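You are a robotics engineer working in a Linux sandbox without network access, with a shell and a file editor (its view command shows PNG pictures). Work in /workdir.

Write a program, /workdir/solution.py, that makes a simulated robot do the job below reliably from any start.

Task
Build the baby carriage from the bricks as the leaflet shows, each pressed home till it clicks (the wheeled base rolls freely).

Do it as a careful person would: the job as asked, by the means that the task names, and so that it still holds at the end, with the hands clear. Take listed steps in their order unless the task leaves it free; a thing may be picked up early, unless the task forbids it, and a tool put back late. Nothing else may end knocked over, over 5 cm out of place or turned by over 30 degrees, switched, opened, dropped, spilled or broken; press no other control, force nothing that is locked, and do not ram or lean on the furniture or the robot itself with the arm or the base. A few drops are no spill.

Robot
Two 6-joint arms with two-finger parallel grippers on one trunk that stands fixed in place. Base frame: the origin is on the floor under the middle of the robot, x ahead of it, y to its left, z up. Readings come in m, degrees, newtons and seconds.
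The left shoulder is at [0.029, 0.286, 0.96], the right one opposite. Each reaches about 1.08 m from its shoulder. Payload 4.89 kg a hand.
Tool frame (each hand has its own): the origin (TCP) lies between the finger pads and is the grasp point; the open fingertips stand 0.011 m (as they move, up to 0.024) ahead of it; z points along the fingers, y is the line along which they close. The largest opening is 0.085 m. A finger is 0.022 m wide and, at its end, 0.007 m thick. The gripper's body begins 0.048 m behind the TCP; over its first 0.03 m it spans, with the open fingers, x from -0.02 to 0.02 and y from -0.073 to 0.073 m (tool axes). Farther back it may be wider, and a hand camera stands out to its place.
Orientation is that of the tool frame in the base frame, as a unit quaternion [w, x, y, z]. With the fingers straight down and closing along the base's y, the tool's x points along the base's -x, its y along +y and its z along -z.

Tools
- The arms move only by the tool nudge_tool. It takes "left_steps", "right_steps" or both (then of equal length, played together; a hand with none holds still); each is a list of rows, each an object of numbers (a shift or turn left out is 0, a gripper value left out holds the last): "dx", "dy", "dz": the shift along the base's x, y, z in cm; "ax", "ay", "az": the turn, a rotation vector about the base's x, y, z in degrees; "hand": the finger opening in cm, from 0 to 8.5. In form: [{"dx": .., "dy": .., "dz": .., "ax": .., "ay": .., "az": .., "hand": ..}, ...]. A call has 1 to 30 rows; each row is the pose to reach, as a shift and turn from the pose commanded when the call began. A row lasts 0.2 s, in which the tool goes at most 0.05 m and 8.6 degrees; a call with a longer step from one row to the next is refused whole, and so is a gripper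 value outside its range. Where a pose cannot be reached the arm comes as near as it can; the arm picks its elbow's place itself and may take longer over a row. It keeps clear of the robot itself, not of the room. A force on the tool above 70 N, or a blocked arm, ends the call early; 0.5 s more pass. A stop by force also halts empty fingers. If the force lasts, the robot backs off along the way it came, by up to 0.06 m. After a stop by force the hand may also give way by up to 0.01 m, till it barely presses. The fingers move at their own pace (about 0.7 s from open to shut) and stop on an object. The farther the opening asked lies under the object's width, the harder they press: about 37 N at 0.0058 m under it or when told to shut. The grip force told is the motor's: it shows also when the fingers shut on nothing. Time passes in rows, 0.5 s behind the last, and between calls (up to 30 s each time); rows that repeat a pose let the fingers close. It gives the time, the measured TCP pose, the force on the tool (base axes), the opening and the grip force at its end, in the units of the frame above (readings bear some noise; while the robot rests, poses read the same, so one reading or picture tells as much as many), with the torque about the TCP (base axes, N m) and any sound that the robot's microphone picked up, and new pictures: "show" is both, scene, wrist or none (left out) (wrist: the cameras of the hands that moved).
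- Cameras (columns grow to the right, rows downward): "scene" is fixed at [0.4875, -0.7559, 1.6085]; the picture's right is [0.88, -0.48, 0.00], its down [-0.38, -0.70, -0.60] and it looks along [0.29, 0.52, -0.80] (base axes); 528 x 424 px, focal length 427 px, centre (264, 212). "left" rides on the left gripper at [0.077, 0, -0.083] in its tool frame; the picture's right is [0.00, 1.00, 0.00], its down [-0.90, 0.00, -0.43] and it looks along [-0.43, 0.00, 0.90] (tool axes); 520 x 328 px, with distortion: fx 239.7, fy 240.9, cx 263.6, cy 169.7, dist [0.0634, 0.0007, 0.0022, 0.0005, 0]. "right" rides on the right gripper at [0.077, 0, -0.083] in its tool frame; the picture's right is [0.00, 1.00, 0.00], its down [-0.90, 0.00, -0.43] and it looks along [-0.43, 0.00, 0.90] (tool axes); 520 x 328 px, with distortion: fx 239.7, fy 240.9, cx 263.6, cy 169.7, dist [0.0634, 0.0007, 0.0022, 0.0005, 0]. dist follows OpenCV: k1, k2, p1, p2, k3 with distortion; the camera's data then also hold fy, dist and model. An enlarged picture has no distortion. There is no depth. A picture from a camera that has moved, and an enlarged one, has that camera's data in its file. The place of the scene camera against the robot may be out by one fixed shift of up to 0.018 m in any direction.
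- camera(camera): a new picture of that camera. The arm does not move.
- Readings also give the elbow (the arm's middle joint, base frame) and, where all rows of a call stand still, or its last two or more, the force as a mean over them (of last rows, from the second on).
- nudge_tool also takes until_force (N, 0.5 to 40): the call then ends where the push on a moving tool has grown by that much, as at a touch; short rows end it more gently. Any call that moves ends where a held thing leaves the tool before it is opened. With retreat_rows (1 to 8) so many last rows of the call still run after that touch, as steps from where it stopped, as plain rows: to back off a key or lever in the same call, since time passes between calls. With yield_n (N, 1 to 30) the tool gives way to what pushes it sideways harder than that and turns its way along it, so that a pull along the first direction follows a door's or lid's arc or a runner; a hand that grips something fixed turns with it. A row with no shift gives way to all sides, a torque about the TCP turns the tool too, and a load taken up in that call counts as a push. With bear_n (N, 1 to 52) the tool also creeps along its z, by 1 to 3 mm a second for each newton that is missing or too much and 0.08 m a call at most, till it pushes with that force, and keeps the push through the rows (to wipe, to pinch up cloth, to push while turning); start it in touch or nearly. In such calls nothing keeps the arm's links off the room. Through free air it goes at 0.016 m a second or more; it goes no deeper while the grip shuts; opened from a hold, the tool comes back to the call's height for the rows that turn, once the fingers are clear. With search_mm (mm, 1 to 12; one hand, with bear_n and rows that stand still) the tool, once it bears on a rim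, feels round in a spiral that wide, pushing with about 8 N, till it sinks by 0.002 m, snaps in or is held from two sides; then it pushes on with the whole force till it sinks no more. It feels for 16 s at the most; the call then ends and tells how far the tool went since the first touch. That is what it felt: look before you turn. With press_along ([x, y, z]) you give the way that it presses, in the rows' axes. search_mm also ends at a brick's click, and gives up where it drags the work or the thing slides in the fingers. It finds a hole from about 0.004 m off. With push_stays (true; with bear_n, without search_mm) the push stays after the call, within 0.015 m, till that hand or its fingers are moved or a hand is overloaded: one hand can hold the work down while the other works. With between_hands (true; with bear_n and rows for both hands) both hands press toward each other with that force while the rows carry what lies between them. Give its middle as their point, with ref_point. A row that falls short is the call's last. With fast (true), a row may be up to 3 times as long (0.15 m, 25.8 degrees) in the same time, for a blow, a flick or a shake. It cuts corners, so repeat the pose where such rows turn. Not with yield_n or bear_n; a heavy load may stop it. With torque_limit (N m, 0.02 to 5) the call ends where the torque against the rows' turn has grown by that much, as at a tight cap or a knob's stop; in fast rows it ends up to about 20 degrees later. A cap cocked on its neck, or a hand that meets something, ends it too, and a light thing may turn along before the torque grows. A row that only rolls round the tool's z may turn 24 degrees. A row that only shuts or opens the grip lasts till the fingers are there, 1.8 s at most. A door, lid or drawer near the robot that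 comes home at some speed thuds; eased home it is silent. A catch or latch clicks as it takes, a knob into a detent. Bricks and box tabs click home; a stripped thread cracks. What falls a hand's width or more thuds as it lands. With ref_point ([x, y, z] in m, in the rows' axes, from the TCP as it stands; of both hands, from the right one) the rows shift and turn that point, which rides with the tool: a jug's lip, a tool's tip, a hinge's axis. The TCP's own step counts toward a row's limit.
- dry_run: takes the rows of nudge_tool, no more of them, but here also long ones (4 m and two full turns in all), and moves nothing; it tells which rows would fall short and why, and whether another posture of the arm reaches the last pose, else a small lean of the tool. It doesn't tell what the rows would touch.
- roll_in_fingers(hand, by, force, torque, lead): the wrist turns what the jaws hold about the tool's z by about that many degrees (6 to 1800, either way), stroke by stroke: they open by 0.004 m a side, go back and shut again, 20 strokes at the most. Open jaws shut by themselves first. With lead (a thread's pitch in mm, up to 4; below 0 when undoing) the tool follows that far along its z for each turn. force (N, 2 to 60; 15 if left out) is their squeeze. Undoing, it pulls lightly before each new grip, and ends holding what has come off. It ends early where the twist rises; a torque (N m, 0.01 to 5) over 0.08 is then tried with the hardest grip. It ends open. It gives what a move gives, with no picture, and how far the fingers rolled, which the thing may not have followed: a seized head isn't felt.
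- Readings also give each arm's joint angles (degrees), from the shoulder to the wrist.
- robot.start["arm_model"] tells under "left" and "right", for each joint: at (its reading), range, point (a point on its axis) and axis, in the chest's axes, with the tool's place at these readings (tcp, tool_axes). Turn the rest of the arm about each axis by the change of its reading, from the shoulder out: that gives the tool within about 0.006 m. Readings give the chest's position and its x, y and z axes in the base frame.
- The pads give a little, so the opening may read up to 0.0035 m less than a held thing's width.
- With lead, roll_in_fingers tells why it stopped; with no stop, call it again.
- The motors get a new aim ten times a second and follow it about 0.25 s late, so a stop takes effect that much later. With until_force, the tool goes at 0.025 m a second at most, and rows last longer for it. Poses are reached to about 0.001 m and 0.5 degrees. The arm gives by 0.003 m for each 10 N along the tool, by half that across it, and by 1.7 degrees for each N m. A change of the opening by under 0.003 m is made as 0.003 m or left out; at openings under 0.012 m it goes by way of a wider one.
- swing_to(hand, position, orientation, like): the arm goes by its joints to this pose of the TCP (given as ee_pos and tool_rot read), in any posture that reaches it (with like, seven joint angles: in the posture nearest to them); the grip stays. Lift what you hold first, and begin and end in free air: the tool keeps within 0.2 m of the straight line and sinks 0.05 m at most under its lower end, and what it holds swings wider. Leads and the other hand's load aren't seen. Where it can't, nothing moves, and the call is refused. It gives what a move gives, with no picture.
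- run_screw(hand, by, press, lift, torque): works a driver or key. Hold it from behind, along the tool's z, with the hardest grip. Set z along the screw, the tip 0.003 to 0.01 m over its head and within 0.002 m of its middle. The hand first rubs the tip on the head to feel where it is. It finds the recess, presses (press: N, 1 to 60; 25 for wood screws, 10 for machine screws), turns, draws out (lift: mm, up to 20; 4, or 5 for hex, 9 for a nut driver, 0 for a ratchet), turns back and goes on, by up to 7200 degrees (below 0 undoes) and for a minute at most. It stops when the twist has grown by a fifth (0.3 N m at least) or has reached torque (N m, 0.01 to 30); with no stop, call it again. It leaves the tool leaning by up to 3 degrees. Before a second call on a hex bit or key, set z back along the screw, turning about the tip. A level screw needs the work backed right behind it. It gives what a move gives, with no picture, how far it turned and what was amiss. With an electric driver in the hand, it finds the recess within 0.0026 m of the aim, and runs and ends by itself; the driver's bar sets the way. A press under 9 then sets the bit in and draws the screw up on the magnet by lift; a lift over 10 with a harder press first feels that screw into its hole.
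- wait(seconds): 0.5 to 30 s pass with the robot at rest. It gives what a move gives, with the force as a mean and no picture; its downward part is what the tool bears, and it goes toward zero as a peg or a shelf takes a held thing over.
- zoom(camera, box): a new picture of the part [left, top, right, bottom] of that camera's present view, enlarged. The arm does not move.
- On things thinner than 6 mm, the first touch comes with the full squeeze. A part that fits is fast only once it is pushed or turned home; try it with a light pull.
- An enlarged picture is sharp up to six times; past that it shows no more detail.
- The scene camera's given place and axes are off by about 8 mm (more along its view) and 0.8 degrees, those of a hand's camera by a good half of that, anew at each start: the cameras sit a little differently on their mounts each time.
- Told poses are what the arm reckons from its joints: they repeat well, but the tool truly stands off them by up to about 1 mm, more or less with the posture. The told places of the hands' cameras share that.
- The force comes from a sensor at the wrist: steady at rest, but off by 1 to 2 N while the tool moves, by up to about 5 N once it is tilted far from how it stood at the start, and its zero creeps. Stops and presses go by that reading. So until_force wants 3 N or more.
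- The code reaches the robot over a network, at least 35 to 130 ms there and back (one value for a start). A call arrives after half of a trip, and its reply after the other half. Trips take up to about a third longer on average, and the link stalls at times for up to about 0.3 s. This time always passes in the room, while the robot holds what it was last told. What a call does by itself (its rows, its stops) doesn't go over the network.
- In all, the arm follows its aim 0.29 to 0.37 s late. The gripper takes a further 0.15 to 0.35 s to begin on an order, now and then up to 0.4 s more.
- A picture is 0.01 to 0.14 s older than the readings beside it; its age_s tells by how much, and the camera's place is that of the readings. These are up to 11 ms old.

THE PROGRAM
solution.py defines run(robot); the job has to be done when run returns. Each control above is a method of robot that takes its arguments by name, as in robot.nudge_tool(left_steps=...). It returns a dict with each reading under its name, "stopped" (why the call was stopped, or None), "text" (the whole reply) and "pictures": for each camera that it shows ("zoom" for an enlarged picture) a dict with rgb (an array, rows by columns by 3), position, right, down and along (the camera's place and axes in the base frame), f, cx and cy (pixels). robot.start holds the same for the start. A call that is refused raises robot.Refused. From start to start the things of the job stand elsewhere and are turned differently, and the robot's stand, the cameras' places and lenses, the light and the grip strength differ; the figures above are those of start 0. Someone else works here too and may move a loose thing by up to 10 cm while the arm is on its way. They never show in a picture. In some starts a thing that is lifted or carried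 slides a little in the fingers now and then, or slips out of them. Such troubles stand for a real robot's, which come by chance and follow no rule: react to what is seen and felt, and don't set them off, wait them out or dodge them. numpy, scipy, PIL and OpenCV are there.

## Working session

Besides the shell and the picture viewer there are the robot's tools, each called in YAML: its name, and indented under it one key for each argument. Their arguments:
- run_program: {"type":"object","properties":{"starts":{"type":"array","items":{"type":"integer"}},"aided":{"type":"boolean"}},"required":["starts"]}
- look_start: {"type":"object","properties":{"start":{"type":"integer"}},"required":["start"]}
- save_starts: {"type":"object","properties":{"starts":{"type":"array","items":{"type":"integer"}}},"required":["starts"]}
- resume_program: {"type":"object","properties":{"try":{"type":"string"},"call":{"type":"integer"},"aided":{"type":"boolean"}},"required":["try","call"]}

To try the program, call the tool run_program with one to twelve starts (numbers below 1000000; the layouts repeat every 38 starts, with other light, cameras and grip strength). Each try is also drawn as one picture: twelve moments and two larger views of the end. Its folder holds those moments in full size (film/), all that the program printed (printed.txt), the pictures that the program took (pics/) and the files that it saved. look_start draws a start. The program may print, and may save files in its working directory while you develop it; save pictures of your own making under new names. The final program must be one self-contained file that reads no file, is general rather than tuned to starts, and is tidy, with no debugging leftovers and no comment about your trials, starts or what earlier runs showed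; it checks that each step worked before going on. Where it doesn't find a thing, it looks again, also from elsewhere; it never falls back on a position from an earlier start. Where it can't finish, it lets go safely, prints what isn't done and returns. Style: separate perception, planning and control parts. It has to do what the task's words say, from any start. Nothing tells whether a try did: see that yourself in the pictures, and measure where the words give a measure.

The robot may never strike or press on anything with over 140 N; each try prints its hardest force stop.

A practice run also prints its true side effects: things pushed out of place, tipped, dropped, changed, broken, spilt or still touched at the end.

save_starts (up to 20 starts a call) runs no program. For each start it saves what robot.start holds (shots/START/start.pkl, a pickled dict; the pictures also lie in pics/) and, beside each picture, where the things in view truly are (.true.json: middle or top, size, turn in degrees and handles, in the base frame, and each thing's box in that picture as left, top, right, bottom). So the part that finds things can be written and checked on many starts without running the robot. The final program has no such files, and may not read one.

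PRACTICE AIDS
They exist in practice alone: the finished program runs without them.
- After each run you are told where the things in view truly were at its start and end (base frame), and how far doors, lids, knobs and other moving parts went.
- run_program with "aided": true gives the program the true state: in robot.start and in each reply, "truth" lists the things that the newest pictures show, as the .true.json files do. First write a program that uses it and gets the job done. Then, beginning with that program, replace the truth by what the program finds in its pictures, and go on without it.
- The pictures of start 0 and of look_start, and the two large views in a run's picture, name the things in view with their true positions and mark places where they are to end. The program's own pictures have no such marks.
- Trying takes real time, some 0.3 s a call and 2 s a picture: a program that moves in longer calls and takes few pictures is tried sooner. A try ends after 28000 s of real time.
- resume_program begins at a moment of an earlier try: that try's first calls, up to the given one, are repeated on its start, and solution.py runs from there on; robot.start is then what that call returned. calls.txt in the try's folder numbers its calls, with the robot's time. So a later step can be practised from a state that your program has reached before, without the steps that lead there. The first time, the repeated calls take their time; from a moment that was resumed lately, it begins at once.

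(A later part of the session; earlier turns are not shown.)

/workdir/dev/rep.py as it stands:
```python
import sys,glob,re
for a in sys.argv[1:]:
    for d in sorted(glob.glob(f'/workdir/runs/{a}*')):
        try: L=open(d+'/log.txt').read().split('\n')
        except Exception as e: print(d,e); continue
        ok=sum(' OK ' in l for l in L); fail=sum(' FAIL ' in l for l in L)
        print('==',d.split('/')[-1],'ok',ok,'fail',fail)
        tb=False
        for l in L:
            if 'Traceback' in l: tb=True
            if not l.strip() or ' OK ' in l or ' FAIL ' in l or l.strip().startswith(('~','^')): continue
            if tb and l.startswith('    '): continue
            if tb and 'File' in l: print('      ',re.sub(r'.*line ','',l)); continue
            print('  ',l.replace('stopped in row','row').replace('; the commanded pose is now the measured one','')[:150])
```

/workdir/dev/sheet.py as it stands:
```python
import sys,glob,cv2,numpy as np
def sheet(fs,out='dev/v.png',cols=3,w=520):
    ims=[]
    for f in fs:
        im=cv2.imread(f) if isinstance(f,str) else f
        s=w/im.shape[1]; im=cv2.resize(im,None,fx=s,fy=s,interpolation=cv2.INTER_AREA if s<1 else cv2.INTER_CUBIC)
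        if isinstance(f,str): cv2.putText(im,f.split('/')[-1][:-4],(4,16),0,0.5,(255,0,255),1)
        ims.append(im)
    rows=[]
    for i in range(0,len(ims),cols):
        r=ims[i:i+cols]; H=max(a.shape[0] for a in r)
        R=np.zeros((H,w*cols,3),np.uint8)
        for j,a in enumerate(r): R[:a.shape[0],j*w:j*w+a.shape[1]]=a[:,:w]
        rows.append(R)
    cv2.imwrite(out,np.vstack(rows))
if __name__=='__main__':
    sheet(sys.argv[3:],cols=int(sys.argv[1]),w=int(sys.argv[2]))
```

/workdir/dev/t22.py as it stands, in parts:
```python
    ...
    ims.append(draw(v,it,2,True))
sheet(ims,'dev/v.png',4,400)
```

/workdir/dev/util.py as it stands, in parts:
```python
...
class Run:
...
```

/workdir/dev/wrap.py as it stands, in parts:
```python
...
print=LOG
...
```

run_program:
  starts: [39,40,42,48,43,50,53,54,55,62,66,71]
  aided: true

```text
start 39: the program ran to its end; ended at 824 s after 566 calls; force stops 0; side effects: none; picture: runs/019_start39/film.png
truly, at the start (base frame, m): grey wheeled base middle [0.878, -0.209, 0.758], turned -96.0 degrees; red two-by-two brick middle [0.634, -0.283, 0.752], turned -68.0 degrees; red two-by-two brick middle [0.74, -0.318, 0.752], turned -2.0 degrees; orange round brick middle [0.791, 0.557, 0.752], turned -45.0 degrees; white two-by-six building plate middle [0.894, -0.063, 0.745], turned 132.0 degrees; blue two-by-four brick middle [0.885, 0.079, 0.752], turned -64.0 degrees; blue two-by-four brick middle [0.637, -0.072, 0.752], turned 162.0 degrees; light blue two-by-two brick middle [0.838, 0.268, 0.752], turned -41.0 degrees; yellow two-by-four brick middle [0.709, 0.08, 0.752], turned -6.0 degrees; light blue two-by-two brick middle [0.774, -0.463, 0.752], turned 9.0 degrees; pink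 two-by-two building plate middle [0.881, 0.179, 0.745], turned 167.0 degrees; red two-by-two brick middle [0.801, 0.034, 0.752], turned 105.0 degrees; light green two-by-four brick middle [1.017, 0.346, 0.752], turned 149.0 degrees; red two-by-two brick middle [0.73, -0.058, 0.752], turned 140.0 degrees; light green two-by-three brick middle [0.818, 0.197, 0.752], turned -28.0 degrees; light green two-by-two sloped brick middle [0.696, -0.498, 0.752], turned 169.0 degrees
truly, at the end (base frame, m): grey wheeled base middle [0.706, -0.139, 0.758], turned -136.0 degrees; red two-by-two brick middle [0.684, -0.162, 0.848], turned 134.0 degrees; red two-by-two brick middle [0.695, -0.15, 0.784], turned -136.0 degrees; orange round brick middle [0.66, -0.184, 0.784], turned 134.0 degrees; white two-by-six building plate middle [0.717, -0.128, 0.797], turned -136.0 degrees; blue two-by-four brick middle [0.74, -0.106, 0.809], turned 44.0 degrees; blue two-by-four brick middle [0.695, -0.151, 0.809], turned 44.0 degrees; light blue two-by-two brick middle [0.752, -0.095, 0.829], turned 45.0 degrees; yellow two-by-four brick middle [0.718, -0.128, 0.829], turned 44.0 degrees; light blue two-by-two brick middle [0.683, -0.162, 0.829], turned -136.0 degrees; pink two-by-two building plate middle [0.706, -0.14, 0.841], turned 44.0 degrees; red two-by-two brick middle [0.672, -0.174, 0.867], turned -46.0 degrees; light green two-by-four brick middle [0.741, -0.106, 0.848], turned -136.0 degrees; red two-by-two brick middle [0.74, -0.106, 0.784], turned -136.0 degrees; light green two-by-three brick middle [0.724, -0.123, 0.867], turned 44.0 degrees; light green two-by-two sloped brick middle [0.752, -0.095, 0.867], turned 44.0 degrees

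start 40: the program ran to its end; ended at 709 s after 446 calls; force stops 0; side effects: none; picture: runs/019_start40/film.png
truly, at the start (base frame, m): grey wheeled base middle [0.815, -0.092, 0.758], turned 77.0 degrees; red two-by-two brick middle [0.653, -0.062, 0.752], turned -115.0 degrees; red two-by-two brick middle [0.936, -0.158, 0.752], turned 78.0 degrees; orange round brick middle [0.694, 0.053, 0.752], turned -144.0 degrees; white two-by-six building plate middle [0.934, -0.287, 0.745], turned 102.0 degrees; blue two-by-four brick middle [0.783, 0.285, 0.752], turned 57.0 degrees; blue two-by-four brick middle [0.72, -0.279, 0.752], turned 0.0 degrees; light blue two-by-two brick middle [0.79, 0.366, 0.752], turned -102.0 degrees; yellow two-by-four brick middle [0.956, -0.061, 0.752], turned -88.0 degrees; light blue two-by-two brick middle [0.707, -0.378, 0.752], turned -107.0 degrees; pink two-by-two building plate middle [0.709, 0.223, 0.745], turned -18.0 degrees; red two-by-two brick middle [0.782, 0.076, 0.752], turned -123.0 degrees; light green two-by-four brick middle [0.822, 0.433, 0.752], turned -43.0 degrees; red two-by-two brick middle [0.711, -0.21, 0.752], turned -176.0 degrees; light green two-by-three brick middle [0.844, 0.1, 0.752], turned -92.0 degrees; light green two-by-two sloped brick middle [0.646, -0.224, 0.752], turned -48.0 degrees
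truly, at the end (base frame, m): grey wheeled base middle [0.763, -0.059, 0.758], turned 62.0 degrees; red two-by-two brick middle [0.785, -0.017, 0.784], turned -28.0 degrees; red two-by-two brick middle [0.741, -0.102, 0.867], turned -28.0 degrees; orange round brick middle [0.733, -0.116, 0.784], turned 62.0 degrees; white two-by-six building plate middle [0.77, -0.045, 0.797], turned -118.0 degrees; blue two-by-four brick middle [0.785, -0.017, 0.809], turned 62.0 degrees; blue two-by-four brick middle [0.755, -0.073, 0.809], turned -118.0 degrees; light blue two-by-two brick middle [0.793, -0.003, 0.829], turned -28.0 degrees; yellow two-by-four brick middle [0.77, -0.045, 0.829], turned -118.0 degrees; light blue two-by-two brick middle [0.748, -0.088, 0.829], turned 152.0 degrees; pink two-by-two building plate middle [0.763, -0.059, 0.841], turned -118.0 degrees; red two-by-two brick middle [0.748, -0.088, 0.848], turned 152.0 degrees; light green two-by-four brick middle [0.785, -0.017, 0.848], turned 62.0 degrees; red two-by-two brick middle [0.755, -0.073, 0.784], turned 62.0 degrees; light green two-by-three brick middle [0.774, -0.038, 0.867], turned 62.0 degrees; light green two-by-two sloped brick middle [0.793, -0.003, 0.867], turned 62.0 degrees

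start 42: the program ran to its end; ended at 783 s after 507 calls; force stops 0; side effects: none; picture: runs/019_start42/film.png
truly, at the start (base frame, m): grey wheeled base middle [0.841, -0.061, 0.758], turned -8.0 degrees; red two-by-two brick middle [0.656, -0.283, 0.752], turned -36.0 degrees; red two-by-two brick middle [0.973, -0.437, 0.752], turned 27.0 degrees; orange round brick middle [0.715, 0.153, 0.752], turned 24.0 degrees; white two-by-six building plate middle [0.748, -0.221, 0.745], turned -36.0 degrees; blue two-by-four brick middle [0.907, 0.221, 0.752], turned -89.0 degrees; blue two-by-four brick middle [0.764, -0.524, 0.752], turned 28.0 degrees; light blue two-by-two brick middle [0.676, -0.026, 0.752], turned -5.0 degrees; yellow two-by-four brick middle [0.759, 0.234, 0.752], turned -121.0 degrees; light blue two-by-two brick middle [0.908, -0.291, 0.752], turned 70.0 degrees; pink two-by-two building plate middle [0.835, 0.147, 0.745], turned 65.0 degrees; red two-by-two brick middle [0.895, 0.15, 0.752], turned -87.0 degrees; light green two-by-four brick middle [0.698, -0.097, 0.752], turned 140.0 degrees; red two-by-two brick middle [0.808, -0.418, 0.752], turned -162.0 degrees; light green two-by-three brick middle [0.973, 0.16, 0.752], turned 45.0 degrees; light green two-by-two sloped brick middle [0.991, -0.123, 0.752], turned 35.0 degrees
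truly, at the end (base frame, m): grey wheeled base middle [0.759, 0.003, 0.758], turned -75.0 degrees; red two-by-two brick middle [0.747, 0.049, 0.784], turned 105.0 degrees; red two-by-two brick middle [0.771, -0.044, 0.867], turned -75.0 degrees; orange round brick middle [0.775, -0.059, 0.784], turned -76.0 degrees; white two-by-six building plate middle [0.755, 0.018, 0.797], turned 105.0 degrees; blue two-by-four brick middle [0.747, 0.049, 0.809], turned 104.0 degrees; blue two-by-four brick middle [0.767, -0.028, 0.809], turned -75.0 degrees; light blue two-by-two brick middle [0.767, -0.028, 0.828], turned -75.0 degrees; yellow two-by-four brick middle [0.755, 0.018, 0.829], turned -75.0 degrees; light blue two-by-two brick middle [0.743, 0.065, 0.829], turned -166.0 degrees; pink two-by-two building plate middle [0.759, 0.003, 0.841], turned 14.0 degrees; red two-by-two brick middle [0.767, -0.028, 0.848], turned -165.0 degrees; light green two-by-four brick middle [0.747, 0.049, 0.848], turned -76.0 degrees; red two-by-two brick middle [0.763, -0.013, 0.784], turned 105.0 degrees; light green two-by-three brick middle [0.753, 0.026, 0.867], turned 104.0 degrees; light green two-by-two sloped brick middle [0.743, 0.065, 0.867], turned 105.0 degrees

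start 48: the program ran to its end; ended at 1396 s after 804 calls; force stops 0; side effects: pram is still touched; picture: runs/019_start48/film.png
truly, at the start (base frame, m): grey wheeled base middle [0.936, 0.0, 0.758], turned 78.0 degrees; red two-by-two brick middle [0.873, -0.452, 0.752], turned 91.0 degrees; red two-by-two brick middle [0.757, 0.002, 0.752], turned 16.0 degrees; orange round brick middle [0.802, 0.31, 0.752], turned 109.0 degrees; white two-by-six building plate middle [0.794, -0.079, 0.745], turned -136.0 degrees; blue two-by-four brick middle [0.682, 0.138, 0.752], turned 17.0 degrees; blue two-by-four brick middle [0.732, -0.382, 0.752], turned -125.0 degrees; light blue two-by-two brick middle [0.823, 0.064, 0.752], turned 85.0 degrees; yellow two-by-four brick middle [0.879, 0.132, 0.752], turned 169.0 degrees; light blue two-by-two brick middle [0.847, -0.365, 0.752], turned 123.0 degrees; pink two-by-two building plate middle [0.692, 0.337, 0.745], turned 37.0 degrees; red two-by-two brick middle [0.82, 0.209, 0.752], turned 36.0 degrees; light green two-by-four brick middle [0.7, 0.254, 0.752], turned 139.0 degrees; red two-by-two brick middle [0.677, -0.103, 0.752], turned -20.0 degrees; light green two-by-three brick middle [0.979, 0.33, 0.752], turned -171.0 degrees; light green two-by-two sloped brick middle [0.943, -0.196, 0.752], turned 12.0 degrees
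truly, at the end (base frame, m): grey wheeled base middle [0.761, -0.003, 0.758], turned 105.0 degrees; red two-by-two brick middle [0.748, 0.043, 0.811], turned -165.0 degrees; red two-by-two brick middle [0.765, -0.018, 0.784], turned -75.0 degrees; orange round brick middle [0.778, -0.065, 0.784], turned 15.0 degrees; white two-by-six building plate middle [0.826, -0.132, 0.745], turned -109.0 degrees; blue two-by-four brick middle [0.682, 0.138, 0.752], turned 17.0 degrees; blue two-by-four brick middle [0.732, -0.382, 0.752], turned -125.0 degrees; light blue two-by-two brick middle [0.823, 0.064, 0.752], turned 85.0 degrees; yellow two-by-four brick middle [0.879, 0.132, 0.752], turned 169.0 degrees; light blue two-by-two brick middle [0.847, -0.365, 0.752], turned 123.0 degrees; pink two-by-two building plate middle [0.692, 0.337, 0.745], turned 37.0 degrees; red two-by-two brick middle [0.82, 0.209, 0.752], turned 36.0 degrees; light green two-by-four brick middle [0.7, 0.254, 0.752], turned 139.0 degrees; red two-by-two brick middle [0.752, 0.047, 0.788], turned 117.0 degrees; light green two-by-three brick middle [0.979, 0.33, 0.752], turned -171.0 degrees; light green two-by-two sloped brick middle [0.943, -0.196, 0.752], turned 12.0 degrees

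start 43: the program ran to its end; ended at 795 s after 500 calls; force stops 0; side effects: none; picture: runs/019_start43/film.png
truly, at the start (base frame, m): grey wheeled base middle [0.852, -0.22, 0.758], turned 93.0 degrees; red two-by-two brick middle [0.76, -0.215, 0.752], turned -30.0 degrees; red two-by-two brick middle [0.805, -0.543, 0.752], turned -179.0 degrees; orange round brick middle [0.703, -0.176, 0.752], turned -1.0 degrees; white two-by-six building plate middle [0.885, -0.439, 0.745], turned -106.0 degrees; blue two-by-four brick middle [0.913, -0.08, 0.752], turned 164.0 degrees; blue two-by-four brick middle [0.696, -0.292, 0.752], turned -5.0 degrees; light blue two-by-two brick middle [0.717, -0.051, 0.752], turned 50.0 degrees; yellow two-by-four brick middle [0.95, 0.119, 0.752], turned 37.0 degrees; light blue two-by-two brick middle [0.741, -0.701, 0.752], turned -83.0 degrees; pink two-by-two building plate middle [0.745, 0.195, 0.745], turned 159.0 degrees; red two-by-two brick middle [0.85, 0.03, 0.752], turned -138.0 degrees; light green two-by-four brick middle [0.717, 0.087, 0.752], turned -34.0 degrees; red two-by-two brick middle [0.779, -0.344, 0.752], turned 103.0 degrees; light green two-by-three brick middle [0.952, -0.276, 0.752], turned -123.0 degrees; light green two-by-two sloped brick middle [0.741, -0.416, 0.752], turned 142.0 degrees
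truly, at the end (base frame, m): grey wheeled base middle [0.768, -0.05, 0.758], turned 61.0 degrees; red two-by-two brick middle [0.753, -0.078, 0.848], turned -119.0 degrees; red two-by-two brick middle [0.791, -0.008, 0.784], turned -119.0 degrees; orange round brick middle [0.737, -0.106, 0.784], turned -119.0 degrees; white two-by-six building plate middle [0.776, -0.036, 0.797], turned -119.0 degrees; blue two-by-four brick middle [0.792, -0.008, 0.809], turned -119.0 degrees; blue two-by-four brick middle [0.76, -0.064, 0.809], turned -119.0 degrees; light blue two-by-two brick middle [0.752, -0.078, 0.828], turned -29.0 degrees; yellow two-by-four brick middle [0.776, -0.036, 0.829], turned 61.0 degrees; light blue two-by-two brick middle [0.799, 0.005, 0.829], turned -29.0 degrees; pink two-by-two building plate middle [0.768, -0.05, 0.841], turned 61.0 degrees; red two-by-two brick middle [0.745, -0.092, 0.867], turned 151.0 degrees; light green two-by-four brick middle [0.792, -0.009, 0.848], turned 61.0 degrees; red two-by-two brick middle [0.76, -0.064, 0.784], turned -29.0 degrees; light green two-by-three brick middle [0.78, -0.03, 0.867], turned -119.0 degrees; light green two-by-two sloped brick middle [0.8, 0.005, 0.867], turned 61.0 degrees

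start 50: the program ran to its end; ended at 1333 s after 948 calls; force stops 0; side effects: none; picture: runs/019_start50/film.png
truly, at the start (base frame, m): grey wheeled base middle [0.89, -0.135, 0.758], turned -128.0 degrees; red two-by-two brick middle [0.942, -0.401, 0.752], turned -118.0 degrees; red two-by-two brick middle [0.861, -0.357, 0.752], turned 96.0 degrees; orange round brick middle [0.643, 0.201, 0.752], turned -150.0 degrees; white two-by-six building plate middle [0.697, -0.457, 0.745], turned 119.0 degrees; blue two-by-four brick middle [0.738, 0.271, 0.752], turned 67.0 degrees; blue two-by-four brick middle [0.673, -0.222, 0.752], turned -75.0 degrees; light blue two-by-two brick middle [0.692, 0.064, 0.752], turned 1.0 degrees; yellow two-by-four brick middle [0.953, 0.14, 0.752], turned 106.0 degrees; light blue two-by-two brick middle [0.738, -0.123, 0.752], turned 14.0 degrees; pink two-by-two building plate middle [0.784, 0.42, 0.745], turned 0.0 degrees; red two-by-two brick middle [0.84, 0.271, 0.752], turned -56.0 degrees; light green two-by-four brick middle [0.667, -0.016, 0.752], turned 82.0 degrees; red two-by-two brick middle [0.74, -0.233, 0.752], turned -77.0 degrees; light green two-by-three brick middle [0.835, 0.032, 0.752], turned 107.0 degrees; light green two-by-two sloped brick middle [0.783, -0.351, 0.752], turned -97.0 degrees
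truly, at the end (base frame, m): grey wheeled base middle [0.745, -0.072, 0.758], turned -120.0 degrees; red two-by-two brick middle [0.769, -0.031, 0.784], turned 150.0 degrees; orange round brick middle [0.713, -0.128, 0.784], turned 60.0 degrees; white two-by-six building plate middle [0.753, -0.059, 0.796], turned -120.0 degrees; blue two-by-four brick middle [0.737, -0.086, 0.809], turned -120.0 degrees; blue two-by-four brick middle [0.769, -0.031, 0.809], turned 60.0 degrees; light blue two-by-two brick middle [0.729, -0.1, 0.829], turned -120.0 degrees; yellow two-by-four brick middle [0.753, -0.059, 0.829], turned -120.0 degrees; light blue two-by-two brick middle [0.777, -0.017, 0.829], turned 60.0 degrees; pink two-by-two building plate middle [0.745, -0.073, 0.841], turned -120.0 degrees; red two-by-two brick middle [0.729, -0.1, 0.848], turned 150.0 degrees; light green two-by-four brick middle [0.769, -0.031, 0.848], turned -120.0 degrees; light green two-by-three brick middle [0.757, -0.052, 0.867], turned -120.0 degrees; light green two-by-two sloped brick middle [0.777, -0.018, 0.867], turned 60.0 degrees; black two-by-four brick middle [0.798, 0.152, 0.752], turned -51.0 degrees; light green two-by-three sloped brick middle [0.879, 0.39, 0.752], turned 112.0 degrees

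start 53: the program ran to its end; ended at 869 s after 524 calls; force stops 0; side effects: none; picture: runs/019_start53/film.png
truly, at the start (base frame, m): grey wheeled base middle [0.75, -0.03, 0.758], turned -158.0 degrees; red two-by-two brick middle [0.783, -0.212, 0.752], turned 97.0 degrees; red two-by-two brick middle [0.957, -0.002, 0.752], turned 63.0 degrees; orange round brick middle [0.845, 0.081, 0.752], turned -129.0 degrees; white two-by-six building plate middle [0.903, -0.094, 0.745], turned 83.0 degrees; blue two-by-four brick middle [0.927, 0.366, 0.752], turned 41.0 degrees; blue two-by-four brick middle [0.928, -0.192, 0.752], turned 24.0 degrees; light blue two-by-two brick middle [0.721, 0.204, 0.752], turned -1.0 degrees; yellow two-by-four brick middle [0.824, 0.433, 0.752], turned -61.0 degrees; light blue two-by-two brick middle [0.937, -0.348, 0.752], turned 61.0 degrees; pink two-by-two building plate middle [0.855, 0.283, 0.745], turned 143.0 degrees; red two-by-two brick middle [0.821, 0.554, 0.752], turned 150.0 degrees; light green two-by-four brick middle [0.701, 0.416, 0.752], turned 73.0 degrees; red two-by-two brick middle [0.909, 0.098, 0.752], turned -120.0 degrees; light green two-by-three brick middle [0.972, 0.143, 0.752], turned 61.0 degrees; light green two-by-two sloped brick middle [0.688, -0.183, 0.752], turned 158.0 degrees
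truly, at the end (base frame, m): grey wheeled base middle [0.741, -0.039, 0.758], turned -90.0 degrees; red two-by-two brick middle [0.741, -0.055, 0.784], turned 0.0 degrees; red two-by-two brick middle [0.742, -0.087, 0.867], turned -90.0 degrees; orange round brick middle [0.741, -0.103, 0.784], turned 180.0 degrees; white two-by-six building plate middle [0.742, -0.023, 0.797], turned 90.0 degrees; blue two-by-four brick middle [0.742, -0.055, 0.809], turned -90.0 degrees; blue two-by-four brick middle [0.742, 0.009, 0.809], turned 90.0 degrees; light blue two-by-two brick middle [0.742, -0.071, 0.828], turned -90.0 degrees; yellow two-by-four brick middle [0.742, -0.023, 0.829], turned 90.0 degrees; light blue two-by-two brick middle [0.742, 0.025, 0.829], turned 180.0 degrees; pink two-by-two building plate middle [0.742, -0.039, 0.841], turned 90.0 degrees; red two-by-two brick middle [0.742, 0.009, 0.784], turned 180.0 degrees; light green two-by-four brick middle [0.742, 0.009, 0.848], turned 90.0 degrees; red two-by-two brick middle [0.742, -0.071, 0.848], turned 179.0 degrees; light green two-by-three brick middle [0.742, -0.015, 0.867], turned -90.0 degrees; light green two-by-two sloped brick middle [0.742, 0.025, 0.867], turned 90.0 degrees

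start 54: the program ran to its end; ended at 884 s after 550 calls; force stops 0; side effects: none; picture: runs/019_start54/film.png
truly, at the start (base frame, m): grey wheeled base middle [0.901, -0.148, 0.758], turned 93.0 degrees; red two-by-two brick middle [0.71, -0.364, 0.752], turned -175.0 degrees; red two-by-two brick middle [0.709, -0.309, 0.752], turned -89.0 degrees; orange round brick middle [0.732, 0.281, 0.752], turned -23.0 degrees; white two-by-six building plate middle [0.684, -0.165, 0.745], turned 68.0 degrees; blue two-by-four brick middle [0.64, 0.15, 0.752], turned 107.0 degrees; blue two-by-four brick middle [0.79, -0.124, 0.752], turned 25.0 degrees; light blue two-by-two brick middle [0.883, 0.058, 0.752], turned -82.0 degrees; yellow two-by-four brick middle [0.923, 0.175, 0.752], turned 172.0 degrees; light blue two-by-two brick middle [0.682, -0.521, 0.752], turned 109.0 degrees; pink two-by-two building plate middle [0.81, 0.176, 0.745], turned 56.0 degrees; red two-by-two brick middle [0.887, -0.019, 0.752], turned 124.0 degrees; light green two-by-four brick middle [0.728, 0.036, 0.752], turned 34.0 degrees; red two-by-two brick middle [0.912, -0.268, 0.752], turned -155.0 degrees; light green two-by-three brick middle [0.784, -0.054, 0.752], turned -37.0 degrees; light green two-by-two sloped brick middle [0.864, -0.404, 0.752], turned -90.0 degrees
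truly, at the end (base frame, m): grey wheeled base middle [0.726, 0.008, 0.758], turned 60.0 degrees; red two-by-two brick middle [0.718, -0.006, 0.784], turned 150.0 degrees; red two-by-two brick middle [0.75, 0.05, 0.784], turned -30.0 degrees; orange round brick middle [0.694, -0.048, 0.784], turned -120.0 degrees; white two-by-six building plate middle [0.734, 0.022, 0.797], turned 60.0 degrees; blue two-by-four brick middle [0.75, 0.049, 0.809], turned -120.0 degrees; blue two-by-four brick middle [0.718, -0.006, 0.809], turned -120.0 degrees; light blue two-by-two brick middle [0.758, 0.063, 0.829], turned -30.0 degrees; yellow two-by-four brick middle [0.734, 0.022, 0.829], turned -120.0 degrees; light blue two-by-two brick middle [0.71, -0.02, 0.829], turned -30.0 degrees; pink two-by-two building plate middle [0.726, 0.008, 0.841], turned -30.0 degrees; red two-by-two brick middle [0.702, -0.034, 0.867], turned -30.0 degrees; light green two-by-four brick middle [0.75, 0.049, 0.848], turned 60.0 degrees; red two-by-two brick middle [0.71, -0.02, 0.848], turned 60.0 degrees; light green two-by-three brick middle [0.738, 0.028, 0.867], turned -120.0 degrees; light green two-by-two sloped brick middle [0.758, 0.063, 0.867], turned 60.0 degrees

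start 55: the program ran to its end; ended at 984 s after 587 calls; force stops 0; side effects: none; picture: runs/019_start55/film.png
truly, at the start (base frame, m): grey wheeled base middle [0.719, 0.12, 0.758], turned -4.0 degrees; red two-by-two brick middle [0.692, -0.237, 0.752], turned 129.0 degrees; red two-by-two brick middle [0.945, -0.085, 0.752], turned -151.0 degrees; orange round brick middle [0.606, 0.25, 0.752], turned -20.0 degrees; white two-by-six building plate middle [0.846, -0.115, 0.745], turned -10.0 degrees; blue two-by-four brick middle [0.976, 0.409, 0.752], turned -101.0 degrees; blue two-by-four brick middle [0.698, 0.005, 0.752], turned -115.0 degrees; light blue two-by-two brick middle [0.708, 0.312, 0.752], turned -55.0 degrees; yellow two-by-four brick middle [0.92, 0.016, 0.752], turned -109.0 degrees; light blue two-by-two brick middle [0.846, -0.026, 0.752], turned -128.0 degrees; pink two-by-two building plate middle [0.912, 0.29, 0.745], turned -62.0 degrees; red two-by-two brick middle [0.827, 0.263, 0.752], turned -93.0 degrees; light green two-by-four brick middle [0.673, 0.377, 0.752], turned -165.0 degrees; red two-by-two brick middle [0.683, -0.162, 0.752], turned 108.0 degrees; light green two-by-three brick middle [0.949, 0.132, 0.752], turned 146.0 degrees; light green two-by-two sloped brick middle [0.65, -0.332, 0.752], turned -7.0 degrees
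truly, at the end (base frame, m): grey wheeled base middle [0.746, 0.076, 0.758], turned -45.0 degrees; red two-by-two brick middle [0.77, 0.054, 0.848], turned 45.0 degrees; red two-by-two brick middle [0.781, 0.043, 0.867], turned 135.0 degrees; orange round brick middle [0.792, 0.031, 0.784], turned -45.0 degrees; white two-by-six building plate middle [0.735, 0.087, 0.797], turned 135.0 degrees; blue two-by-four brick middle [0.712, 0.11, 0.809], turned -45.0 degrees; blue two-by-four brick middle [0.758, 0.065, 0.809], turned 135.0 degrees; light blue two-by-two brick middle [0.769, 0.054, 0.828], turned -135.0 degrees; yellow two-by-four brick middle [0.735, 0.088, 0.829], turned -45.0 degrees; light blue two-by-two brick middle [0.701, 0.121, 0.829], turned -44.0 degrees; pink two-by-two building plate middle [0.747, 0.076, 0.841], turned -135.0 degrees; red two-by-two brick middle [0.758, 0.065, 0.784], turned -135.0 degrees; light green two-by-four brick middle [0.712, 0.11, 0.848], turned -45.0 degrees; red two-by-two brick middle [0.712, 0.11, 0.784], turned -135.0 degrees; light green two-by-three brick middle [0.73, 0.093, 0.867], turned -45.0 degrees; light green two-by-two sloped brick middle [0.701, 0.121, 0.867], turned 135.0 degrees

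start 62: the program ran to its end; ended at 888 s after 600 calls; force stops 0; side effects: none; picture: runs/019_start62/film.png
truly, at the start (base frame, m): grey wheeled base middle [0.922, -0.014, 0.758], turned 146.0 degrees; red two-by-two brick middle [0.895, -0.177, 0.752], turned 32.0 degrees; red two-by-two brick middle [0.696, 0.036, 0.752], turned -125.0 degrees; orange round brick middle [0.764, 0.01, 0.752], turned 30.0 degrees; white two-by-six building plate middle [0.669, -0.251, 0.745], turned -91.0 degrees; blue two-by-four brick middle [0.862, 0.439, 0.752], turned -117.0 degrees; blue two-by-four brick middle [0.764, -0.29, 0.752], turned -113.0 degrees; light blue two-by-two brick middle [0.76, 0.076, 0.752], turned -13.0 degrees; yellow two-by-four brick middle [0.779, -0.087, 0.752], turned 50.0 degrees; light blue two-by-two brick middle [0.882, -0.25, 0.752], turned -124.0 degrees; pink two-by-two building plate middle [0.873, 0.244, 0.745], turned -18.0 degrees; red two-by-two brick middle [1.005, 0.255, 0.752], turned 100.0 degrees; light green two-by-four brick middle [0.872, 0.172, 0.752], turned 99.0 degrees; red two-by-two brick middle [0.702, -0.118, 0.752], turned -107.0 degrees; light green two-by-three brick middle [0.791, 0.146, 0.752], turned -70.0 degrees; light green two-by-two sloped brick middle [0.764, -0.174, 0.752], turned 12.0 degrees
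truly, at the end (base frame, m): grey wheeled base middle [0.762, -0.043, 0.758], turned 77.0 degrees; red two-by-two brick middle [0.755, -0.074, 0.848], turned -103.0 degrees; red two-by-two brick middle [0.759, -0.058, 0.784], turned 167.0 degrees; orange round brick middle [0.748, -0.105, 0.784], turned -13.0 degrees; white two-by-six building plate middle [0.766, -0.027, 0.796], turned -103.0 degrees; blue two-by-four brick middle [0.759, -0.058, 0.809], turned 77.0 degrees; blue two-by-four brick middle [0.774, 0.004, 0.809], turned -103.0 degrees; light blue two-by-two brick middle [0.777, 0.019, 0.829], turned 167.0 degrees; yellow two-by-four brick middle [0.766, -0.027, 0.829], turned -103.0 degrees; light blue two-by-two brick middle [0.755, -0.074, 0.828], turned 167.0 degrees; pink two-by-two building plate middle [0.763, -0.043, 0.841], turned 167.0 degrees; red two-by-two brick middle [0.752, -0.09, 0.867], turned -13.0 degrees; light green two-by-four brick middle [0.774, 0.004, 0.848], turned -103.0 degrees; red two-by-two brick middle [0.773, 0.004, 0.784], turned -103.0 degrees; light green two-by-three brick middle [0.768, -0.019, 0.867], turned 77.0 degrees; light green two-by-two sloped brick middle [0.778, 0.02, 0.867], turned 77.0 degrees

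start 66: the program ran to its end; ended at 865 s after 555 calls; force stops 0; side effects: none; picture: runs/019_start66/film.png
truly, at the start (base frame, m): grey wheeled base middle [0.894, 0.072, 0.758], turned 91.0 degrees; red two-by-two brick middle [0.785, -0.262, 0.752], turned -75.0 degrees; red two-by-two brick middle [0.966, -0.047, 0.752], turned 141.0 degrees; orange round brick middle [0.786, 0.108, 0.752], turned -84.0 degrees; white two-by-six building plate middle [0.733, -0.164, 0.745], turned -173.0 degrees; blue two-by-four brick middle [1.015, 0.359, 0.752], turned 139.0 degrees; blue two-by-four brick middle [0.957, -0.267, 0.752], turned 101.0 degrees; light blue two-by-two brick middle [0.85, 0.278, 0.752], turned 20.0 degrees; yellow two-by-four brick middle [0.775, -0.021, 0.752], turned 40.0 degrees; light blue two-by-two brick middle [0.802, -0.102, 0.752], turned 45.0 degrees; pink two-by-two building plate middle [0.873, 0.362, 0.745], turned 20.0 degrees; red two-by-two brick middle [0.855, 0.196, 0.752], turned 154.0 degrees; light green two-by-four brick middle [0.96, 0.246, 0.752], turned -150.0 degrees; red two-by-two brick middle [0.754, -0.323, 0.752], turned 163.0 degrees; light green two-by-three brick middle [1.003, 0.125, 0.752], turned -43.0 degrees; light green two-by-two sloped brick middle [0.829, -0.436, 0.752], turned -144.0 degrees
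truly, at the end (base frame, m): grey wheeled base middle [0.765, -0.014, 0.758], turned 60.0 degrees; red two-by-two brick middle [0.789, 0.027, 0.784], turned -30.0 degrees; orange round brick middle [0.733, -0.07, 0.784], turned 150.0 degrees; white two-by-six building plate middle [0.774, -0.001, 0.797], turned -120.0 degrees; blue two-by-four brick middle [0.79, 0.027, 0.809], turned -120.0 degrees; blue two-by-four brick middle [0.758, -0.028, 0.809], turned 60.0 degrees; light blue two-by-two brick middle [0.75, -0.042, 0.829], turned -120.0 degrees; yellow two-by-four brick middle [0.774, -0.001, 0.829], turned 60.0 degrees; light blue two-by-two brick middle [0.798, 0.041, 0.829], turned 60.0 degrees; pink two-by-two building plate middle [0.766, -0.015, 0.841], turned -120.0 degrees; red two-by-two brick middle [0.75, -0.043, 0.848], turned 60.0 degrees; light green two-by-four brick middle [0.79, 0.027, 0.848], turned -120.0 degrees; red two-by-two brick middle [0.757, -0.028, 0.784], turned 60.0 degrees; light green two-by-three brick middle [0.778, 0.006, 0.867], turned 60.0 degrees; light green two-by-two sloped brick middle [0.798, 0.041, 0.867], turned 60.0 degrees; black two-by-four brick middle [0.742, -0.057, 0.886], turned -30.0 degrees

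start 71: the program ran to its end; ended at 704 s after 451 calls; force stops 0; side effects: none; picture: runs/019_start71/film.png
truly, at the start (base frame, m): grey wheeled base middle [0.758, -0.082, 0.758], turned 159.0 degrees; red two-by-two brick middle [0.817, -0.294, 0.752], turned 130.0 degrees; red two-by-two brick middle [0.643, -0.423, 0.752], turned -155.0 degrees; orange round brick middle [0.659, 0.049, 0.752], turned 101.0 degrees; white two-by-six building plate middle [0.963, -0.169, 0.745], turned 112.0 degrees; blue two-by-four brick middle [0.906, 0.075, 0.752], turned 104.0 degrees; blue two-by-four brick middle [0.724, -0.209, 0.752], turned -102.0 degrees; light blue two-by-two brick middle [0.814, 0.509, 0.752], turned 15.0 degrees; yellow two-by-four brick middle [0.675, 0.196, 0.752], turned 178.0 degrees; light blue two-by-two brick middle [0.922, -0.288, 0.752], turned -19.0 degrees; pink two-by-two building plate middle [0.714, 0.42, 0.745], turned -77.0 degrees; red two-by-two brick middle [0.65, 0.283, 0.752], turned -66.0 degrees; light green two-by-four brick middle [0.696, 0.118, 0.752], turned 67.0 degrees; red two-by-two brick middle [0.747, -0.355, 0.752], turned -175.0 degrees; light green two-by-three brick middle [0.627, 0.12, 0.752], turned -113.0 degrees; light green two-by-two sloped brick middle [0.888, -0.012, 0.752], turned -130.0 degrees
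truly, at the end (base frame, m): grey wheeled base middle [0.78, -0.041, 0.758], turned 44.0 degrees; red two-by-two brick middle [0.817, -0.294, 0.752], turned 130.0 degrees; red two-by-two brick middle [0.758, -0.063, 0.848], turned 44.0 degrees; orange round brick middle [0.734, -0.085, 0.784], turned -46.0 degrees; white two-by-six building plate middle [0.792, -0.03, 0.796], turned -136.0 degrees; blue two-by-four brick middle [0.815, -0.008, 0.809], turned 44.0 degrees; blue two-by-four brick middle [0.769, -0.052, 0.809], turned 44.0 degrees; light blue two-by-two brick middle [0.757, -0.063, 0.829], turned -136.0 degrees; yellow two-by-four brick middle [0.792, -0.03, 0.829], turned -136.0 degrees; light blue two-by-two brick middle [0.827, 0.004, 0.829], turned 44.0 degrees; pink two-by-two building plate middle [0.78, -0.041, 0.841], turned 134.0 degrees; red two-by-two brick middle [0.815, -0.007, 0.784], turned -46.0 degrees; light green two-by-four brick middle [0.815, -0.008, 0.848], turned 44.0 degrees; red two-by-two brick middle [0.769, -0.052, 0.784], turned 44.0 degrees; light green two-by-three brick middle [0.798, -0.024, 0.867], turned -136.0 degrees; light green two-by-two sloped brick middle [0.888, -0.012, 0.752], turned -130.0 degrees
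```

```bash
cd /workdir && python3 dev/rep.py 019 | grep -v "moving the\|offset" | cut -c1-140 | uniq -f4 | head -120
```

```text
== 019_start39 ok 17 fail 3
    824.1 #566 v122 built 17 cpu 70
== 019_start40 ok 17 fail 0
    708.8 #446 v101 built 17 cpu 59
== 019_start42 ok 17 fail 2
    313.1 #193 v51   NOT SHOWN blue 2x4 brick
    782.7 #507 v113 built 17 cpu 63
== 019_start43 ok 17 fail 3
    795.2 #500 v115 built 17 cpu 66
== 019_start48 ok 2 fail 2
    172.8 #92 v30 trouble: something lies where the red 2x2 brick was to go
    305.8 #168 v44   NOT SHOWN red 2x2 brick
    371.1 #209 v53   thumb False
    372.2 #211 v54   NOT SHOWN red 2x2 brick
    372.2 #211 v54 trouble: the red 2x2 brick is not in its slot
    374.8 #213 v55 looking for: red 2x2 brick
    493.9 #284 v93 trouble: the red 2x2 brick met something on its way down
    511.1 #292 v95 looking for: red 2x2 brick
    635.2 #364 v133 trouble: the red 2x2 brick met something on its way down
    670.0 #392 v147 looking for: red 2x2 brick
    810.8 #464 v185 trouble: the red 2x2 brick met something on its way down
    828.0 #472 v187 looking for: red 2x2 brick
    949.7 #544 v225 trouble: the red 2x2 brick met something on its way down
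    967.0 #552 v227 looking for: red 2x2 brick
   1086.0 #624 v265 trouble: the red 2x2 brick met something on its way down
   1120.6 #652 v279 looking for: red 2x2 brick
   1258.2 #724 v317 trouble: the red 2x2 brick met something on its way down
   1275.4 #732 v319 looking for: red 2x2 brick
   1396.3 #804 v357 trouble: the red 2x2 brick met something on its way down
   1396.3 #804 v357 Traceback (most recent call last):
       2037, in run
   1396.3 #804 v357 built 2 cpu 457
== 019_start50 ok 14 fail 1
    136.0 #73 v28 trouble: something new lies on the building site
    452.4 #280 v66 trouble: the yellow 2x4 brick slipped out of the fingers
    767.6 #474 v105 trouble: the red 2x2 brick slipped out of the fingers
    771.6 #476 v106 looking for: red 2x2 brick
    838.2 #536 v142 trouble: the red 2x2 brick is not to be seen
    847.3 #538 v143 looking for: red 2x2 brick
    913.7 #598 v179 trouble: the red 2x2 brick is not to be seen
    941.5 #620 v192 looking for: red 2x2 brick
   1012.0 #680 v228 trouble: the red 2x2 brick is not to be seen
   1020.8 #682 v229 looking for: red 2x2 brick
   1086.4 #742 v265 trouble: the red 2x2 brick is not to be seen
   1094.8 #744 v266 looking for: red 2x2 brick
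   1160.8 #804 v302 trouble: the red 2x2 brick is not to be seen
   1189.0 #826 v315 looking for: red 2x2 brick
   1260.1 #886 v351 trouble: the red 2x2 brick is not to be seen
   1268.2 #888 v352 looking for: red 2x2 brick
   1332.8 #948 v388 trouble: the red 2x2 brick is not to be seen
   1332.8 #948 v388 Traceback (most recent call last):
       2037, in run
   1332.8 #948 v388 built 14 cpu 207
== 019_start53 ok 17 fail 1
    194.2 #105 v34 trouble: the red 2x2 brick is not in the fingers as it should be
    198.5 #107 v35 looking for: red 2x2 brick
    869.0 #524 v123 built 17 cpu 84
== 019_start54 ok 17 fail 0
    102.6 #57 v25 looking for: red 2x2 brick
    810.6 #502 v125 trouble: the fingers did not close on the green 2x3 slope
    884.1 #550 v135 built 17 cpu 119
== 019_start55 ok 17 fail 0
    104.8 #57 v25 looking for: orange round brick, black 2x4 brick
    124.0 #77 v37 looking for: orange round brick
    210.4 #109 v51 trouble: the wheeled base slipped out of the fingers
    212.2 #111 v52 looking for: wheeled base
    228.7 #130 v64 looking for: orange round brick
    983.8 #587 v158 built 17 cpu 155
== 019_start62 ok 17 fail 5
    888.0 #600 v129 built 17 cpu 72
== 019_start66 ok 17 fail 1
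    865.1 #555 v116 built 17 cpu 69
== 019_start71 ok 13 fail 0
    239.0 #138 v42 trouble: no room to take the white 2x6 plate
    370.8 #228 v57 trouble: the fingers did not close on the blue 2x4 brick
    628.9 #397 v91 trouble: no way to move the green 2x2 slope
    703.9 #451 v122 Traceback (most recent call last):
       2037, in run
    703.9 #451 v122 built 13 cpu 90
```

```bash
cd /workdir && grep -n "" runs/019_start48/log.txt | sed -n 1,16p | cut -c1-170; sed -n '/^ 30[0-9]\./p;/^ 3[3-7][0-9]\./p' runs/019_start48/moves.txt | grep -i "heard\|stopped" | cut -c1-230; cat > dev/show.py <<'E'
from util import *
ims=[]
for a in sys.argv[2:]:
    if '_' in a: R=Run(a); continue
    im=cv2.imread(R.pics[int(a)]); cv2.putText(im,a,(5,25),0,0.8,(255,0,255),2); ims.append(im)
c=int(sys.argv[1]); sheet(ims,'dev/v.png',c,min(640,1600//c))
E
python3 dev/show.py 4 019_start48 42 43 44 51 52 53 54 55 019_start50 104 105 106 107
```

```text
1: 105.8 #57 v25 moving the green 2x3 slope
2: 136.5 #72 v27 moving the red 2x2 brick
3: 172.8 #92 v30 trouble: something lies where the red 2x2 brick was to go
4: 174.9 #94 v31 moving the red 2x2 brick
5: 209.0 #111 v34 moving the wheeled base
6: 270.3 #146 v39   press l orange round brick 23.6 OK [ 0.13 -0.42  5.75  0.32  0.04  0.18] low [ 0.52 -1.2  -0.61] stop True
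7: 303.6 #165 v43   press r red 2x2 brick 23.6 OK [ 0.38 -0.11  5.02  0.04 -0.09  0.39] low [-0.93  0.34  0.02] stop True
8: 305.8 #168 v44   NOT SHOWN red 2x2 brick
9: 336.7 #184 v47   press l red 2x2 brick 23.6 FAIL [ 0.08 -0.17  5.34  0.48 -0.17 -0.12] low [0.01 1.24 3.44] stop True
10: 336.7 #185 v48      offset None held [-4.41 -0.36 -0.61]
11: 337.9 #187 v49      offset [ 0.2  -0.19  7.14 -0.24 -0.21  0.13] held [-4.36 -0.4  -1.21]
12: 351.5 #198 v51   press l red 2x2 brick 25.1 FAIL [-0.17 -0.22  6.01  0.4  -0.07 -0.38] low [-0.7   1.26  3.3 ] stop True
13: 351.5 #199 v52      offset [-0.77 -0.35  3.26 -0.41 -0.09 -0.52] held [-4.35 -0.29 -1.85]
14: 352.8 #201 v53      offset None held [-4.35 -0.29 -1.85]
15: 371.1 #209 v53   thumb False
16: 372.2 #211 v54   NOT SHOWN red 2x2 brick
 303.6 #165 r 14 [ 0.    0.   -2.75 -0.   -0.    0.  ] {'until_force': 23.6} [0.7639, -0.0152, 0.8022] F [0.6, -0.3, 2.5] w 0.0316 37.4 ['heard: click', 'stopped in row 11 (right hand): the force on the tool changed by as much as 
 336.7 #184 l 14 [ 0.    0.   -2.75  0.    0.   -0.  ] {'until_force': 23.6} [0.7497, 0.0438, 0.806] F [-0.2, -0.3, 1.2] w 0.0316 37.8 ['stopped in row 9 (left hand): the force on the tool changed by as much as was asked; the comm
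 351.5 #198 l 15 [ 0.    0.   -2.88  0.    0.   -0.  ] {'until_force': 25.1} [0.7504, 0.0439, 0.8058] F [-1.4, -0.8, 3.2] w 0.0316 37.6 ['stopped in row 10 (left hand): the force on the tool changed by as much as was asked; the co
 355.6 #202 l 9 [ 0.   0.  -0.8  0.   0.  -0. ] {'until_force': 8.0} [0.7501, 0.0444, 0.8057] F [-0.1, -0.3, 0.6] w 0.0316 37.1 ['stopped in row 9 (left hand): the force on the tool changed by as much as was asked; the commanded p
 371.1 #209 l 22 [ 0.    0.   -4.24 -0.   -0.    0.  ] {'until_force': 40.0} [0.7511, 0.0403, 0.8237] F [-1.5, 0.2, 3.2] w 0.0 19.8 ['stopped in row 14 (left hand): the force on the tool changed by as much as was asked; the comman
```

View /workdir/dev/v.png

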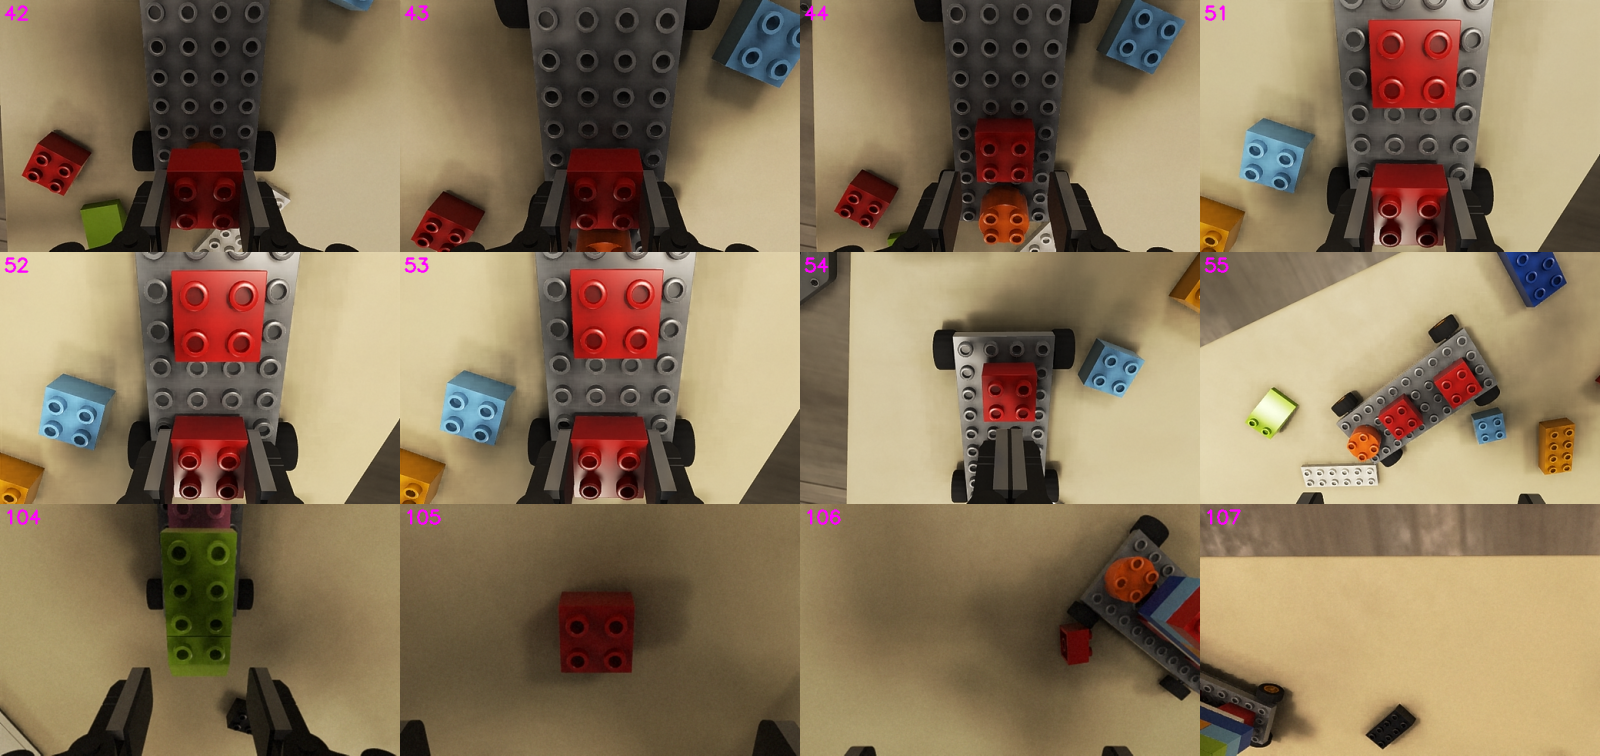

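```bash
cd /workdir && grep -n "search_mm" dev/e*.py | cut -c1-220; cat dev/e9.py; cat > /tmp/s.py <<'E'
import glob,re,numpy as np
rows=[]
for f in glob.glob('/workdir/runs/019_*/log.txt'):
    for l in open(f):
        m=re.search(r'press (\w) (.*) ([\d.]+) (OK|FAIL) \[(.*)\] low \[(.*)\]',l)
        if m and m[4]=='FAIL': print(f[-13:-8],m[1],m[2][:14].ljust(14),m[3][:4],np.array(m[5].split(),float).round(1),np.array(m[6].split(),float).round(1))
E
python3 /tmp/s.py
```

```text
dev/e2.py:20:    r=x.go(h,bear_n=30,search_mm=4,hold=3,tag='search',show='wrist'); LOG(r['text']); LOG(r.keys())
dev/e4.py:27:            r=x.go(h,bear_n=30,search_mm=4,hold=3,tag='search')
VERBOSE=False
_rng=np.random.default_rng(5)
def _add(self,slot):
    self.fetch(slot); self.approach(slot); arm=self.working
    for size in (2.4,1.9,1.5,1.2,0.8,0,0,0):
        self.line_up(slot)
        a=_rng.uniform(0,360)
        d=heading(a)*size*MM
        for o in self.scene.built:
            if slot.abuts(o) and np.sign(slot.column-o.column)*(d@self.scene.base[:3,0])<0: d=-d
        if size: arm.follow([shifted(arm.aim,d)])
        if self.press(slot,26):
            self.scene.built.append(slot); self.let_go(); return
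    raise Trouble('no click')
Builder.add=_add
art42 l red 2x2 brick  23.6 [ 0.1 -0.4  5.6 -0.1 -0.2 -0.2] [ 1.  -0.2  3. ]
art42 r green 2x2 slop 23.6 [-0.   0.5  5.2  0.2 -0.6 -0.1] [ 0.6 -0.4 -0.9]
art50 l blue 2x4 brick 30.4 [-0.3 -0.3  5.   0.  -0.4 -0.1] [-0.8  0.3  2.6]
art53 l light blue 2x2 23.6 [ 0.3 -0.2  5.   0.2  0.  -0.4] [ 0.  -0.5  2.8]
art43 r blue 2x4 brick 30.4 [ 0.4  0.1  5.2  0.1 -0.2 -0.2] [ 1.5  0.  -0.3]
art43 l green 2x4 bric 34.0 [ 0.5  0.1  5.9 -0.  -0.2  0. ] [0.7 0.6 4.2]
art43 r green 2x3 bric 23.6 [-0.2 -0.   5.3 -0.1 -0.2  0.2] [1.5 0.1 0.4]
art48 l red 2x2 brick  23.6 [ 0.1 -0.2  5.3  0.5 -0.2 -0.1] [0.  1.2 3.4]
art48 l red 2x2 brick  25.1 [-0.2 -0.2  6.   0.4 -0.1 -0.4] [-0.7  1.3  3.3]
art39 l blue 2x4 brick 30.4 [-0.1  0.3  5.1  0.2 -0.3 -0.4] [ 0.8 -0.  -0.5]
art39 l red 2x2 brick  22.0 [0.  0.2 5.2 0.2 0.2 0.4] [-0.6  0.3  3. ]
art39 l green 2x3 slop 30.4 [-0.4  0.2  5.   0.   0.1  0.3] [ 0.1 -0.4  2.8]
art62 l light blue 2x2 23.6 [-0.4 -0.1  5.6 -0.2 -0.3  0.1] [0.  0.2 3. ]
art62 l pink 2x2 plate 23.6 [-0.2 -0.1  4.9 -0.3  0.3  0.2] [1.1 0.5 3.3]
art62 r green 2x2 slop 23.6 [ 0.2 -0.2  5.8 -0.  -0.8 -0.6] [ 0.8 -0.1  3.4]
art62 r green 2x2 slop 25.1 [-0.2  0.1  4.9 -0.3 -0.6 -0.6] [ 0.6  0.  -0.8]
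art62 l green 2x3 slop 30.4 [-0.3  0.2  5.1  0.1  0.4  0.6] [-0.6  0.1  1.9]
art66 r green 2x2 slop 23.6 [-0.3  0.4  5.3 -0.6 -0.4 -0.1] [1.4 0.2 0.3]
```

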